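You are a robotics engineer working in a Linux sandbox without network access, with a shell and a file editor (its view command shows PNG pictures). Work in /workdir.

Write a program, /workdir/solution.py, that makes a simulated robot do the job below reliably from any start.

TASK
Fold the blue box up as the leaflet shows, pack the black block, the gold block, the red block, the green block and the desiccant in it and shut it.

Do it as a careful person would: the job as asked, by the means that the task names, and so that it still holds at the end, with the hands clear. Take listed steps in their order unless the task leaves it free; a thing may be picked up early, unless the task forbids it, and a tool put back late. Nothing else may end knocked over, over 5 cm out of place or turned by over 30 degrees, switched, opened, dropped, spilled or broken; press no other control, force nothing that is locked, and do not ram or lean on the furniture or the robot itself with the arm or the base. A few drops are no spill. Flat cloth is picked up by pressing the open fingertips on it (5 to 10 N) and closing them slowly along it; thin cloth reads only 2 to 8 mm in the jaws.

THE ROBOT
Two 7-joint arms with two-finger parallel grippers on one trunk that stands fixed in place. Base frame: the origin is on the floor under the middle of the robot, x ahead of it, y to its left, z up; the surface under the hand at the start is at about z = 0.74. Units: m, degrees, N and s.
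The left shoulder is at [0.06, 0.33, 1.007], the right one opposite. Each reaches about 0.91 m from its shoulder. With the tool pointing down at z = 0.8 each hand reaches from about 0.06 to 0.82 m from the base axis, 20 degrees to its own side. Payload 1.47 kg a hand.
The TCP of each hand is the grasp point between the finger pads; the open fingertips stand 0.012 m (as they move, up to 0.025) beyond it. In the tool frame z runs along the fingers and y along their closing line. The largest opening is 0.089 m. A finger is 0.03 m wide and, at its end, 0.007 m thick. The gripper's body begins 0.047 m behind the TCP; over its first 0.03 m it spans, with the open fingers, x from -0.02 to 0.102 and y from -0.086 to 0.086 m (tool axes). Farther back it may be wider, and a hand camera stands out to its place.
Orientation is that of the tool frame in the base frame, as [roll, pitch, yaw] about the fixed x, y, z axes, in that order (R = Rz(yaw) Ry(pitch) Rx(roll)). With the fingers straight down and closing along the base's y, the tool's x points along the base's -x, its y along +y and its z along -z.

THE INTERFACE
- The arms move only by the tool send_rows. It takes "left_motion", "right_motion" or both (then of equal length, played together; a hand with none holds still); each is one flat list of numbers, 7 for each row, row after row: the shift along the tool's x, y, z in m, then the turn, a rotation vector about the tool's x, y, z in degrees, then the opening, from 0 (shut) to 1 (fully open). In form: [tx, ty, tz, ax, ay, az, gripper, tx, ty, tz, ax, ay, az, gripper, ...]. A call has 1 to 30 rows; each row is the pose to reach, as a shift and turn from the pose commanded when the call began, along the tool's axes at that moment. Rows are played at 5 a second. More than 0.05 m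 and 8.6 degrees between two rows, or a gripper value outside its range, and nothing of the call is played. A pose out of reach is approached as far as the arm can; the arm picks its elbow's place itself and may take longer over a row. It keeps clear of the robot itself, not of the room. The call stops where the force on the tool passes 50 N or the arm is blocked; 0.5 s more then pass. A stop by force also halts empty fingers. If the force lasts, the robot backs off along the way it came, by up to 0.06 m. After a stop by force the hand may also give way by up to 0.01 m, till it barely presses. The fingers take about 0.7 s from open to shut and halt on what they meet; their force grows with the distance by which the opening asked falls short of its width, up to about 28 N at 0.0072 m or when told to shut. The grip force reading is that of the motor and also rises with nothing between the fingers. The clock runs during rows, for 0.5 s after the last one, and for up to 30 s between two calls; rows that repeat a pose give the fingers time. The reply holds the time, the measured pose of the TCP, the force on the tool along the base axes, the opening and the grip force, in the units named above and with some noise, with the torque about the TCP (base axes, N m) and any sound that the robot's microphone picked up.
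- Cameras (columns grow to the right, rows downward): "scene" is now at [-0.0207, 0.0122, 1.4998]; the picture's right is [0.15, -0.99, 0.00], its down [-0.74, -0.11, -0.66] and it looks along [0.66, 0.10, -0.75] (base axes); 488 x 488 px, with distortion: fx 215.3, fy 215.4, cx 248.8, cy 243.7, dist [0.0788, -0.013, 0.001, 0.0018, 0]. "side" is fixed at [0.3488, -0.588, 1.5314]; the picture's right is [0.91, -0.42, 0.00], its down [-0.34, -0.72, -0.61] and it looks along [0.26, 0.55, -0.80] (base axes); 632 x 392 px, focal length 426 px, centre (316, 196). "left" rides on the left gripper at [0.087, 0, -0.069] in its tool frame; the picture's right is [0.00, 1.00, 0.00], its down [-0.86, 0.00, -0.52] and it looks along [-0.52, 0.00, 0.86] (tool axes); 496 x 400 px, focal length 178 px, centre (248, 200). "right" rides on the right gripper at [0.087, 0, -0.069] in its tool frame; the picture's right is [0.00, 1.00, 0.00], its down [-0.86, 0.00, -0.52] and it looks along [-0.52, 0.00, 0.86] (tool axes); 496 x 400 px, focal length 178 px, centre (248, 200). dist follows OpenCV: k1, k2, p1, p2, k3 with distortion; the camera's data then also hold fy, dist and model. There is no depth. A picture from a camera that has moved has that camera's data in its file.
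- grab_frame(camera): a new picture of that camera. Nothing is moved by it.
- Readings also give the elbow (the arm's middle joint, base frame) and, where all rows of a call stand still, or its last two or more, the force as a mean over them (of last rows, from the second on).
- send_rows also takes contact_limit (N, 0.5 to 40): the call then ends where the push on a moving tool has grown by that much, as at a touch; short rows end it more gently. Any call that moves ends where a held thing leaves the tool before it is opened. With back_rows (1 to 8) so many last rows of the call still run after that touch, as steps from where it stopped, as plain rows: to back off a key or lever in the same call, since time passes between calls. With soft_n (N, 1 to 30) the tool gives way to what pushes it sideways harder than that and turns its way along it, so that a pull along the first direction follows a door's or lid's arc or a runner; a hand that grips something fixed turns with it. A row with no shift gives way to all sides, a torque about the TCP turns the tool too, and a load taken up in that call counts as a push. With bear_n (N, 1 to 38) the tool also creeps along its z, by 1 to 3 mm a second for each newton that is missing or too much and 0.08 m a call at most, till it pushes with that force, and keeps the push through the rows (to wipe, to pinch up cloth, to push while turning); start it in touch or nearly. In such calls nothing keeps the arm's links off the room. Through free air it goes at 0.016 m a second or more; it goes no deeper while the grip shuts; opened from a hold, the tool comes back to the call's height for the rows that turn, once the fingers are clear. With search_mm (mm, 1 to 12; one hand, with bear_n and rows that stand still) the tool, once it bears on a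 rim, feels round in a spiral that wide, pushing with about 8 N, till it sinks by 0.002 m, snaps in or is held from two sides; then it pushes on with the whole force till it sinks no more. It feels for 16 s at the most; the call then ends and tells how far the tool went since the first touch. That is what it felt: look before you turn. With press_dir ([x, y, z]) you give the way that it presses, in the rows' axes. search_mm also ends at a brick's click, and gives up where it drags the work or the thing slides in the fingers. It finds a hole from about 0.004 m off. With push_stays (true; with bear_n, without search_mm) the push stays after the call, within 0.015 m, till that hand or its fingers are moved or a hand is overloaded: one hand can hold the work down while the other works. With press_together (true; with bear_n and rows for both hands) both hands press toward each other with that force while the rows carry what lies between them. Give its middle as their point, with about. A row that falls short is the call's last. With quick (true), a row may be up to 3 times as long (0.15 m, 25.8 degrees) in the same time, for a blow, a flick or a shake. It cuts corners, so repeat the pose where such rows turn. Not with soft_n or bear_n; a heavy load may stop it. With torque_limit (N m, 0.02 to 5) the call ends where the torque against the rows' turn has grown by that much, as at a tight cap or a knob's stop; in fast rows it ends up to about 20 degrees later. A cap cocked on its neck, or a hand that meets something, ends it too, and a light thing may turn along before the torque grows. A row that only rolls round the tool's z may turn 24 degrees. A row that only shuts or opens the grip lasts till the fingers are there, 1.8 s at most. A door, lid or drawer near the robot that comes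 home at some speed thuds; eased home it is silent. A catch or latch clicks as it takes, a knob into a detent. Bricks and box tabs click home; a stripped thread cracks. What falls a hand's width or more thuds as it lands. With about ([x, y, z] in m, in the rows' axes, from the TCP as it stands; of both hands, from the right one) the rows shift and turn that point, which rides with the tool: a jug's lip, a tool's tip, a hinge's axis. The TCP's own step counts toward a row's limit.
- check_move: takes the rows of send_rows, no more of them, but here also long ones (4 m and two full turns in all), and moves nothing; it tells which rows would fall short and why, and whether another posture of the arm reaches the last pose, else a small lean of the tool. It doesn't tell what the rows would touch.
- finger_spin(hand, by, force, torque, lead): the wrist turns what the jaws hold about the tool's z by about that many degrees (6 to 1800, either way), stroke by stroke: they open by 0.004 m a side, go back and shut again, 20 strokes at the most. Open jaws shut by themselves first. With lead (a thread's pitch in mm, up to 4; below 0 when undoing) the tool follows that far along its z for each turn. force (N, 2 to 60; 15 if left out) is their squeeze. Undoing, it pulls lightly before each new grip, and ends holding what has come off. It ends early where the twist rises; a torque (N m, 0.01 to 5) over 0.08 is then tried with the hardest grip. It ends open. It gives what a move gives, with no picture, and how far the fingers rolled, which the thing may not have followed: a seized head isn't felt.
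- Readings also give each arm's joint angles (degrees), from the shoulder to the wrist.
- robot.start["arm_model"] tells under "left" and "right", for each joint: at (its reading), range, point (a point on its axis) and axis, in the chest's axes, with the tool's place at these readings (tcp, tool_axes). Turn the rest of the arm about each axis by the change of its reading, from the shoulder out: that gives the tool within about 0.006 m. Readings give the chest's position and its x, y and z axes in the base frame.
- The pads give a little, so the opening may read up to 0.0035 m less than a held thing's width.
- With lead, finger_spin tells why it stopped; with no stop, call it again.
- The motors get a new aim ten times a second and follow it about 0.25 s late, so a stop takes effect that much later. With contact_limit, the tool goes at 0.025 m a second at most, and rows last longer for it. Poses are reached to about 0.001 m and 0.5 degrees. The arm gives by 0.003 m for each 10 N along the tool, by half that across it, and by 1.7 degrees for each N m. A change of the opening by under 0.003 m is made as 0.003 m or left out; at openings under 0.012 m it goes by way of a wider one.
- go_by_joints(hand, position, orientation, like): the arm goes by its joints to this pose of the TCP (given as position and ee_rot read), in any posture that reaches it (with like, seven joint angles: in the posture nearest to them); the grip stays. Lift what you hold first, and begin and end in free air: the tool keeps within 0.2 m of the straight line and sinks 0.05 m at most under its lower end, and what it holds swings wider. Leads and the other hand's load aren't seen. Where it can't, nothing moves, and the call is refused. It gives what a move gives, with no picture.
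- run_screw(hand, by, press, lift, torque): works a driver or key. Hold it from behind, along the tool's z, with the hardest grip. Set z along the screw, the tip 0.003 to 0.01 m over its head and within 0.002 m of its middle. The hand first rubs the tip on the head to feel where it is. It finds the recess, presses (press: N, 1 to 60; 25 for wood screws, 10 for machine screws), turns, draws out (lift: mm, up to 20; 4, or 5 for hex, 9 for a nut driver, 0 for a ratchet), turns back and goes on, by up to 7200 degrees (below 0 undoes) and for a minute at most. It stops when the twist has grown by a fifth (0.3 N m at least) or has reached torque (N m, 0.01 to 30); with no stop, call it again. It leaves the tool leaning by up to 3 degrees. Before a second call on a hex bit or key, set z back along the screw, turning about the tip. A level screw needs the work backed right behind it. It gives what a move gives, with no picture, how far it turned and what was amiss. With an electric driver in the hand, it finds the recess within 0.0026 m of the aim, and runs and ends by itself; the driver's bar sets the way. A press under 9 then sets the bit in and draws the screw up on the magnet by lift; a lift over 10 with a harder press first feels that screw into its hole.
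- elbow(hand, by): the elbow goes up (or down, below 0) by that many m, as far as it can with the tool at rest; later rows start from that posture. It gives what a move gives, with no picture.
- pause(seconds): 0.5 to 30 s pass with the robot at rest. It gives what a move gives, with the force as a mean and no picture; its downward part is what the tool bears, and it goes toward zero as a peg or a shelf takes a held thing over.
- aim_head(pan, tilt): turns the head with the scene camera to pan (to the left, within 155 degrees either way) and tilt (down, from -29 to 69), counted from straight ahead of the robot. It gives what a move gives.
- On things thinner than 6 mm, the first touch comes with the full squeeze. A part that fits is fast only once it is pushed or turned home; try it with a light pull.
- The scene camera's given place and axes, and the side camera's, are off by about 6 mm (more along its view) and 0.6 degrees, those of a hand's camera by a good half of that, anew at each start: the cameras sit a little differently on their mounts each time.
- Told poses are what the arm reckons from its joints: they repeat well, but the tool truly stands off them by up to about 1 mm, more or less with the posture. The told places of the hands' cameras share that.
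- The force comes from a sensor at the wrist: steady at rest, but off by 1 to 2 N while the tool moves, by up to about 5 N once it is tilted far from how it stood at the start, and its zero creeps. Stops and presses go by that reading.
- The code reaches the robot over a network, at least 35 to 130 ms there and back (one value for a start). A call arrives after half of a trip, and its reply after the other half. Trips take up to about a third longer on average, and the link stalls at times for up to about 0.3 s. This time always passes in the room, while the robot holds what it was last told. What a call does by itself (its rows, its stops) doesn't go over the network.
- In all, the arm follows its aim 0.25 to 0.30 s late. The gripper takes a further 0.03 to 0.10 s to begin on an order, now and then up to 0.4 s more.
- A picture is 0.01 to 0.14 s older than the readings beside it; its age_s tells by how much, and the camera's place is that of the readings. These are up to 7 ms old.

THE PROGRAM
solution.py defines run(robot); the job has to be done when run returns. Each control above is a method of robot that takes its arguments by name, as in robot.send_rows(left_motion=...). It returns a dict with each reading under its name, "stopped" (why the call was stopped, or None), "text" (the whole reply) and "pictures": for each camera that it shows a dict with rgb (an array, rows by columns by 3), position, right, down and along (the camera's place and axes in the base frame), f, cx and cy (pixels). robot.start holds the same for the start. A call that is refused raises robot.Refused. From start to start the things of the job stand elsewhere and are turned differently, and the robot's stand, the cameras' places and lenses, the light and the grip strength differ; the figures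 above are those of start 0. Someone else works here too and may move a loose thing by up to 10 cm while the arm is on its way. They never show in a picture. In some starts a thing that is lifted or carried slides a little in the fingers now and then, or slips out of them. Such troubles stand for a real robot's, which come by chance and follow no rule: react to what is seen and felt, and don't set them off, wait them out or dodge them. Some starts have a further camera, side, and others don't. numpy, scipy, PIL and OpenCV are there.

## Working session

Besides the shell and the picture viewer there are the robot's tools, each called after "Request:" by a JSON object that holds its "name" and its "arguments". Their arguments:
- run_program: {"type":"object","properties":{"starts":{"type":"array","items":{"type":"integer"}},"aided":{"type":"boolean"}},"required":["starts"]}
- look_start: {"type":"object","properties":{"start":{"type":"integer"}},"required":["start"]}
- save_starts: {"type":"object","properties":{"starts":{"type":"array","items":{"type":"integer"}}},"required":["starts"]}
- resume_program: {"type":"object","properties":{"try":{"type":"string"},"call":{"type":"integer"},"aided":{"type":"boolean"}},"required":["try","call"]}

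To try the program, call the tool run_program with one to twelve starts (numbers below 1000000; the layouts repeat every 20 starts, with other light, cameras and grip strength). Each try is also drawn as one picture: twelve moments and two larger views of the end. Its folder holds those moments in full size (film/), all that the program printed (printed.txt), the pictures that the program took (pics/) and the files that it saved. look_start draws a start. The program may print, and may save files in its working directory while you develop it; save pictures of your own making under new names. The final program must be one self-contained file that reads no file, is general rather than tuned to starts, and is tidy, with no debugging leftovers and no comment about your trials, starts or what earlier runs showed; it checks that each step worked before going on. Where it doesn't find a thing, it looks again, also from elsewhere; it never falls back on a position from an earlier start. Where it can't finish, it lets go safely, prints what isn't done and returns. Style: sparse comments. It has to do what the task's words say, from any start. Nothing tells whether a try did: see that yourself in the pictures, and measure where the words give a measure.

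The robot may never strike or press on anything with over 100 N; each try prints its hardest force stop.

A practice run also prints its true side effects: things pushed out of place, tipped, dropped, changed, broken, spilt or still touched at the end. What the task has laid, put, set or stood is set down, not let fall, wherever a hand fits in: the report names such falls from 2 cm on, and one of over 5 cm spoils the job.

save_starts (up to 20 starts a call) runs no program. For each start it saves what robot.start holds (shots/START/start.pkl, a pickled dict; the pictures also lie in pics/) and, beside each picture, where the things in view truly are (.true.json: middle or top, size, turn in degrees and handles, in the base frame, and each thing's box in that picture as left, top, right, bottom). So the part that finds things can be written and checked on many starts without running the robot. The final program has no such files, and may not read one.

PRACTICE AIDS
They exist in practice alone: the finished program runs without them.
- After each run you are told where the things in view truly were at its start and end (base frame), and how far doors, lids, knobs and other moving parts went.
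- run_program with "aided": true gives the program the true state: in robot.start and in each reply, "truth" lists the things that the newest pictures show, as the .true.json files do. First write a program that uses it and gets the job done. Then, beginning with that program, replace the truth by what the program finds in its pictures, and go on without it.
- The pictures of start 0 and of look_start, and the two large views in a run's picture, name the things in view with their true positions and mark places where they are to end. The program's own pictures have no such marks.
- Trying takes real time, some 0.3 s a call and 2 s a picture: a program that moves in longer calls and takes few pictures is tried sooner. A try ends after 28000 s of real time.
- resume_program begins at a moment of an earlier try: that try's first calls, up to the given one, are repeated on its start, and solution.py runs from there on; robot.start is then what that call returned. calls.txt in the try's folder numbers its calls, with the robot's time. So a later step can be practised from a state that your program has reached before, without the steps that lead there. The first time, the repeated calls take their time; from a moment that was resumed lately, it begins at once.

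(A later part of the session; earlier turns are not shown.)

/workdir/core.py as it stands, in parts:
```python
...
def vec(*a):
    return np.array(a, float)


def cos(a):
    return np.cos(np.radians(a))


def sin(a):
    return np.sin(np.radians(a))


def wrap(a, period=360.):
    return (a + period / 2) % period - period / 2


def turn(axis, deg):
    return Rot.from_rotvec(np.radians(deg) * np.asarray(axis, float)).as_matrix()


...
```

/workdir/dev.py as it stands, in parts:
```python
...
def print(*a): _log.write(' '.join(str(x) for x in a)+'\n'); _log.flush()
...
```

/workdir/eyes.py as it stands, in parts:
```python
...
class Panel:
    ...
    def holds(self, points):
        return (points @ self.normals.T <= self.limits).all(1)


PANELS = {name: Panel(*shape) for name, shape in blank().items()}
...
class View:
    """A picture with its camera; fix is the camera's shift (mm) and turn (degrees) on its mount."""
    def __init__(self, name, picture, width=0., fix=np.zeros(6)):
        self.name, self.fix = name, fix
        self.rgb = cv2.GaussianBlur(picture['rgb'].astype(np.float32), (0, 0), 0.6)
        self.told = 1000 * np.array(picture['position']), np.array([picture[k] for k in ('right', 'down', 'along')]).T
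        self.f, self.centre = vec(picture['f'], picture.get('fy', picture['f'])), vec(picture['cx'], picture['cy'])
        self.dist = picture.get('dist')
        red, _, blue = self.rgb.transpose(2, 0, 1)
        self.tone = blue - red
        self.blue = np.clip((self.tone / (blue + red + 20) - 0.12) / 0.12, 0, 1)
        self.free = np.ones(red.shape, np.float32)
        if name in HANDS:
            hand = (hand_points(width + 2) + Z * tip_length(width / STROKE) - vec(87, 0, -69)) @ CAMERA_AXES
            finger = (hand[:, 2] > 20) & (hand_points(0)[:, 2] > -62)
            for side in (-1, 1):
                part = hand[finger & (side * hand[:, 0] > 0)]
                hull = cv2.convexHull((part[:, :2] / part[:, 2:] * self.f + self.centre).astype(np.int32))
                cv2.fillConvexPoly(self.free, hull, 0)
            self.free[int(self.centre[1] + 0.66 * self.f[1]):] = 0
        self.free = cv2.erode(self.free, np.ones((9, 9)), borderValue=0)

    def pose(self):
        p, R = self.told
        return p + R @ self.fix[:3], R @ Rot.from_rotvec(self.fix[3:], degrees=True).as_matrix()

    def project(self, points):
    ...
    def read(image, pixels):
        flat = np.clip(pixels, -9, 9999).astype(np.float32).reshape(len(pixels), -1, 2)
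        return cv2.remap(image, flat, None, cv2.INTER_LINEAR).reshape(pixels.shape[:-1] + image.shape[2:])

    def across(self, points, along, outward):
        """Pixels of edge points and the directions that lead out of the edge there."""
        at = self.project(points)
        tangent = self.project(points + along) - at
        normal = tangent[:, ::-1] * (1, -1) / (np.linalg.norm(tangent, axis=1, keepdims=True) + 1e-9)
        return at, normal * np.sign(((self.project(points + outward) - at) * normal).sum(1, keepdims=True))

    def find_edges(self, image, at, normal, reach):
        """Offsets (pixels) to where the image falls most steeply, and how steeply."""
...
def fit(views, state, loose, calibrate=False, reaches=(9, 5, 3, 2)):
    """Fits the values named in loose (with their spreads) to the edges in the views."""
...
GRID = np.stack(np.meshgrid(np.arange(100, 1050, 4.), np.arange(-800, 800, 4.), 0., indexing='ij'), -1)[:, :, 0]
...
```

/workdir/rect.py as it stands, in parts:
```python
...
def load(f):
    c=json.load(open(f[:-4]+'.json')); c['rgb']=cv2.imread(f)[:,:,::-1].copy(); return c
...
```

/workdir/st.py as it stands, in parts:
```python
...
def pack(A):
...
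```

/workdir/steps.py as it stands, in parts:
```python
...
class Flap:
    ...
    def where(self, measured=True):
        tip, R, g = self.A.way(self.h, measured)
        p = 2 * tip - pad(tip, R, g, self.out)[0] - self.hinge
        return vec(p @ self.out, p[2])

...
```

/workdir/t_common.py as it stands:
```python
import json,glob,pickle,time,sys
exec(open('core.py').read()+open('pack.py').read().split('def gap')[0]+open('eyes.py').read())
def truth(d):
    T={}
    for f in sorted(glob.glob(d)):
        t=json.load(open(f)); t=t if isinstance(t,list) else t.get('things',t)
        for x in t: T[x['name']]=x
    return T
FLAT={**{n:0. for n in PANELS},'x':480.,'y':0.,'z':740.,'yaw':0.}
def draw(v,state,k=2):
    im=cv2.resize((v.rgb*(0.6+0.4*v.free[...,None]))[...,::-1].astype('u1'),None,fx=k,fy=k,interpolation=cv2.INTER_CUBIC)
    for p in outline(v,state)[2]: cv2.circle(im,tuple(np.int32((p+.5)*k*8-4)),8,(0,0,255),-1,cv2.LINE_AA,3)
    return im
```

```bash
cd /workdir && cat > things.py <<'EOF'


# ---------------------------------------------------------------- the bench and the things on it

ITEMS = ('black block', 'gold block', 'red block', 'green block', 'desiccant')
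SIZES = dict(zip(ITEMS, [(42, 36)] * 4 + [(36, 28)]))


def ramp(x, low, high):
    return np.clip((x - low) / (high - low), 0, 1)


def colours(view):
    """How much each pixel looks like each thing, judged against the wood of the bench."""
    if not view.kinds:
        red, green, blue = view.rgb.transpose(2, 0, 1)
        warm = (red > 1.25 * blue) & (red < 1.4 * green) & (red > green) & (view.free > 0)
        wood = np.median(view.rgb[warm], 0) if warm.sum() > 500 else vec(130, 110, 78)
        red, g, blue = np.log((view.rgb + 8) / (wood + 8)).astype(np.float32).transpose(2, 0, 1)
        r, b = red - g, blue - g
        grey = ramp(b, 0.5, 0.38) * ramp(abs(r + 0.12), 0.3, 0.18)
        view.kinds = {'black block': grey * ramp(g, -0.15, -0.45) * ramp(b, 0.03, 0.14),
                      'gold block': ramp(b, -0.1, -0.35) * ramp(abs(r - 0.05), 0.35, 0.2),
                      'red block': ramp(r, 0.25, 0.6) * ramp(b, -0.3, -0.15),
                      'green block': ramp(r, -0.25, -0.6) * ramp(b, 0.2, 0),
                      'desiccant': grey * ramp(g, 0.15, 0.4) * ramp(b, 0.08, 0.18),
                      'wood': ramp(np.hypot(r, b), 0.17, 0.1)}
    return view.kinds


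def plan_view(view, image, z):
    """An image as it falls on a level plane, and where the view sees that plane."""
    pixels = view.project(GRID + Z * z)
    seen = view.read(view.free, pixels)
    return view.read(image, pixels) * seen, seen


def disc(radius, hole=-1):
    distance = 4 * np.hypot(*np.mgrid[-16:17, -16:17])
    inside = np.float32((distance <= radius) & (distance > hole))
    return inside / inside.sum()


def candidates(views, name, z):
    """Places where a patch of a thing's colour and size stands free on the bench or in the box."""
    width, height = SIZES[name]
    sums = np.zeros((3,) + GRID.shape[:2], np.float32)
    for v in views:
        kinds = colours(v)
        alike, seen = plan_view(v, kinds[name], z + height)
        sums += alike, plan_view(v, np.maximum(kinds['wood'], v.blue), z + height)[0], seen
    blur = lambda image, kernel: cv2.filter2D(image, -1, kernel)
    top, around = (blur(sums[0], k) / (blur(sums[2], k) + 0.2) for k in (disc(width / 2 - 2), disc(width + 14, width)))
    ground = blur(sums[1], disc(60, 36)) / (blur(sums[2], disc(60, 36)) + 0.2)
    score = (top - around) * ramp(ground, 0.1, 0.4)
    found = []
    while len(found) < 3 and score.max() > 0.2:
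        cell = np.unravel_index(score.argmax(), score.shape)
        found.append(GRID[cell] + Z * z)
        score[np.linalg.norm(GRID - GRID[cell], axis=2) < 40] = 0
    return found


def rim(name, eye):
    """Points on a thing's outline as seen from the eye, with the directions along and out of it."""
    width, height = SIZES[name]
    if name == 'desiccant':
        out = np.array([(cos(a), sin(a), 0) for a in range(0, 360, 15)])
        return out * width / 2 + Z * height, np.cross(Z, out), out
    half, points = vec(width, width, height) / 2, []
    faces = [s * axis for axis in (X, Y, Z) for s in (1, -1)]
    lit = [(eye - Z * half - f * half) @ f > 0 for f in faces]
    for f, a in zip(faces, lit):
        for g, b in zip(faces, lit):
            if a and not b and f @ g == 0:
                points += [((Z + f + g + np.cross(f, g) * t) * half, np.cross(f, g), f + g) for t in np.linspace(-0.75, 0.75, 6)]
    return np.array(points).transpose(1, 0, 2)


def fit_item(views, name, place, yaw, reaches=(8, 4, 2.5), spread=(15, 15, 0.01, 25)):
    """Fits a thing's outline; gives its foot, its turn and the share of the outline that shows."""
    prior, x, share = np.r_[place, yaw], np.zeros(4), 0.

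    def misfit(x, scale):
        now = prior + x * spread
        off = np.concatenate([((v.project(points @ turn(Z, now[3]).T + now[:3]) - goal) * normal).sum(1)
                              for v, points, goal, normal in matches])
        return np.r_[x, np.sign(off) * scale * np.sqrt(np.log1p((off / scale) ** 2))]

    for reach in reaches:
        now, matches, count = prior + x * spread, [], 0
        R = turn(Z, now[3])
        for v in views:
            points, along, out = rim(name, (v.pose()[0] - now[:3]) @ R)
            at, normal = v.across(points @ R.T + now[:3], along @ R.T, out @ R.T)
            offset, fall = v.find_edges(colours(v)[name], at, normal, reach)
            good = fall > 0.35
            matches.append((v, points[good], (at + normal * offset[:, None])[good], normal[good]))
            count += (v.read(v.free, at) > 0.9).sum()
        if sum(len(m[1]) for m in matches) < 10:
            return place, yaw, 0.
        result = least_squares(misfit, x, args=(0.3 * reach,), max_nfev=10)
        x, share = result.x, (abs(result.fun[4:]) < 0.85).sum() / max(count, 24)
    now = prior + x * spread
    return now[:3], wrap(now[3], 90), share


def find_item(views, name, z):
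    """A thing's foot and turn, or None."""
    fits = [fit_item(views, name, place, yaw) for place in candidates(views, name, z)
            for yaw in ((0,) if name == 'desiccant' else (0, 30, 60))]
    return max(fits, key=lambda f: f[2], default=(None, 0, 0.))


class Bench:
    """The free top of the bench: its near edge, what bounds it behind, and the room round each place."""

    def __init__(self, views, state, items):
        wood = np.max([plan_view(v, cv2.erode(colours(v)['wood'], np.ones((2, 2))), state['z'])[0] for v in views], 0) > 0.5
        xs, self.ys = GRID[:, 0, 0], GRID[0, :, 1]
        flat = (GRID.reshape(-1, 3) - vec(state['x'], state['y'], 0)) @ turn(Z, state['yaw'])
        card = np.any([p.holds(flat) for p in PANELS.values()], 0).reshape(wood.shape)
        card = cv2.dilate(np.uint8(card), np.ones((5, 5))) > 0
        solid = cv2.morphologyEx(np.uint8(wood), cv2.MORPH_OPEN, np.ones((3, 3))) > 0
        columns = (solid.sum(0) > 12) & (abs(self.ys - state['y']) < 550)
        self.edge = np.percentile(xs[solid.argmax(0)][columns], 25) - 4
        for place, _ in items.values():
            card |= np.linalg.norm(GRID - place * (1, 1, 0), axis=2) < 36
        top = cv2.morphologyEx(np.uint8(solid | card), cv2.MORPH_CLOSE, np.ones((7, 7))) > 0
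        behind = ~top & (xs > self.edge + 200)[:, None]
        self.wall = np.where(columns & behind.any(0), xs[behind.argmax(0)], 2000.)
        self.map = wood | card | (xs < self.edge + 10)[:, None]
        self.map = cv2.morphologyEx(np.uint8(self.map), cv2.MORPH_OPEN, np.ones((2, 2)))
        self.map = 4 * (cv2.distanceTransform(self.map, cv2.DIST_L2, 5) - cv2.distanceTransform(1 - self.map, cv2.DIST_L2, 5))

    def room(self, points):
        """Distance from points to the nearest thing lying on the bench, other than the things to pack."""
        return View.read(self.map, (points[..., 1::-1] - GRID[0, 0, 1::-1]) / 4)
EOF
sed -i 's/        self.name, self.fix = name, fix/        self.name, self.fix, self.kinds = name, fix, None/' eyes.py
sed -i "s/+open('eyes.py').read())/+open('eyes.py').read()+open('things.py').read())/" t_common.py
cat > t3.py <<'EOF'
exec(open('t_common.py').read())
ims=[]
for n in range(20):
    s=pickle.load(open(f'shots/{n}/start.pkl','rb')); T=truth(f'shots/{n}/pics/*.true.json'); b=T['blue box']
    V=[View(k,p,89.) for k,p in s['pictures'].items() if k!='side']
    st={**FLAT,'x':1000*b['centre'][0],'y':1000*b['centre'][1],'yaw':wrap(b['yaw']-180)}
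    fit(V,st,{},True); t=time.time(); o=''; I={}
    for k in ITEMS:
        p,yaw,sh=find_item(V,k,740.)
        if p is None or k not in T: o+=' %s -'%k[:2]; continue
        e=p[:2]-1000*vec(*T[k]['centre'][:2]); I[k]=(p,yaw)
        o+=' %s %.0f,%.0f,%.0f(%.2f)'%(k[:2],*e,wrap(yaw-T[k]['yaw'],90)*(k!='desiccant'),sh)
    B=Bench(V,st,I)
    print(n,o,'edge',B.edge,'%.1fs'%(time.time()-t))
    im=cv2.cvtColor(np.uint8(np.clip(B.map*4+60*np.sign(B.map)+60,0,255)),cv2.COLOR_GRAY2BGR)
    for j,w in enumerate(B.wall):
        if w<1040: im[int(w-100)//4,j]=(0,0,255)
    im[int(B.edge-100)//4]=(0,255,0)
    for p,_ in I.values(): cv2.circle(im,(int(p[1]+800)//4,int(p[0]-100)//4),5,(255,0,0),-1)
    ims.append(im[::-1,::-1][:,30:-30])
cv2.imwrite('v/a.png',np.vstack([np.hstack(ims[i:i+5]) for i in range(0,20,5)]))
EOF
python3 t3.py
```

```text
0  bl 2,-0,-3(0.78) go 0,1,-1(0.87) re 2,2,-0(0.94) gr 1,2,-6(0.85) de 0,2,0(1.00) edge 360.0 1.7s
1  bl -62,-1018,20(0.64) go -1,1,3(0.95) re 0,1,1(0.88) gr 0,0,5(0.77) de -0,0,0(1.00) edge 208.0 1.5s
2  bl 2,1,-5(0.69) go 1,1,-0(0.96) re 0,1,-6(0.89) gr 3,1,-0(0.85) de -0,1,-0(1.00) edge 308.0 1.4s
3  bl 0,1,-5(0.73) go -1,2,2(0.97) re 2,1,-1(0.97) gr 1,1,4(0.92) de -1,1,-0(0.99) edge 208.0 1.5s
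4  bl 158,-352,44(0.69) go 1,1,-5(0.67) re 2,-1,-1(0.73) gr 3,1,-9(0.75) de 0,1,-0(0.50) edge 96.0 1.5s
5  bl 1,-3,5(0.70) go -0,-1,-3(0.91) re 2,-2,5(0.69) gr 1,2,-0(0.89) de -2,-1,-0(1.00) edge 256.0 1.3s
6  bl 2,-1,8(0.68) go 2,-2,1(0.91) re 1,2,1(0.83) gr 2,-0,18(0.82) de 67,61,-0(0.52) edge 308.0 1.4s
7  bl 4,-1,-0(0.74) go 1,-1,2(1.00) re 2,-2,-0(1.00) gr 1,-2,6(0.88) de -2,-0,-0(1.00) edge 256.0 1.4s
8  bl -1,2,2(0.80) go 0,2,0(0.98) re 2,2,1(1.00) gr 1,2,10(0.81) de 1,2,0(0.89) edge 260.0 1.6s
9  bl 0,0,-13(0.62) go 1,1,5(0.89) re 3,-0,1(0.96) gr 2,4,-5(0.61) de 1,1,0(0.71) edge 164.0 1.3s
10  bl 4,0,-1(0.54) go 1,0,6(0.94) re 0,-0,-1(0.95) gr 2,1,-4(0.84) de -1,0,0(1.00) edge 260.0 1.5s
11  bl 4,-0,2(0.73) go 1,-1,2(0.88) re -0,-2,-1(0.99) gr 3,-0,-2(0.90) de -1,0,-0(0.97) edge 260.0 1.3s
12  bl -29,-941,-42(0.42) go 2,0,-1(0.69) re 1,-1,-3(0.92) gr 2,0,-8(0.44) de -2,0,-0(0.71) edge 360.0 1.4s
13  bl 1,0,-2(0.71) go 2,0,-4(0.98) re 2,-0,3(0.97) gr 0,0,-8(0.84) de -1,-1,-0(1.00) edge 260.0 1.5s
14  bl 6,3,1(0.49) go 2,-0,-2(0.75) re 1,-1,-4(0.70) gr 5,-1,3(0.51) de -1,-0,0(1.00) edge 308.0 1.4s
15  bl -49,-997,-27(0.47) go -2,0,9(0.85) re 1,-1,3(0.98) gr 2,-1,13(0.85) de -1,-1,0(0.98) edge 232.0 1.5s
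16  bl 3,1,17(0.67) go -0,1,-1(0.96) re -1,1,-2(0.96) gr 3,2,-2(0.90) de 1,1,0(0.99) edge 256.0 1.5s
17  bl 2,1,-8(0.78) go -1,-0,-2(0.82) re 3,-1,1(0.83) gr 4,-0,-6(0.86) de 1,1,-0(1.00) edge 408.0 1.5s
18  bl 4,3,-5(0.67) go -1,1,-2(0.89) re 0,0,-4(0.92) gr 2,1,7(0.82) de -2,1,0(0.81) edge 308.0 1.4s
19  bl 8,1,-7(0.70) go 2,0,1(0.95) re 3,2,7(0.94) gr 2,0,16(0.70) de -2,-0,-0(1.00) edge 216.0 1.4s
```

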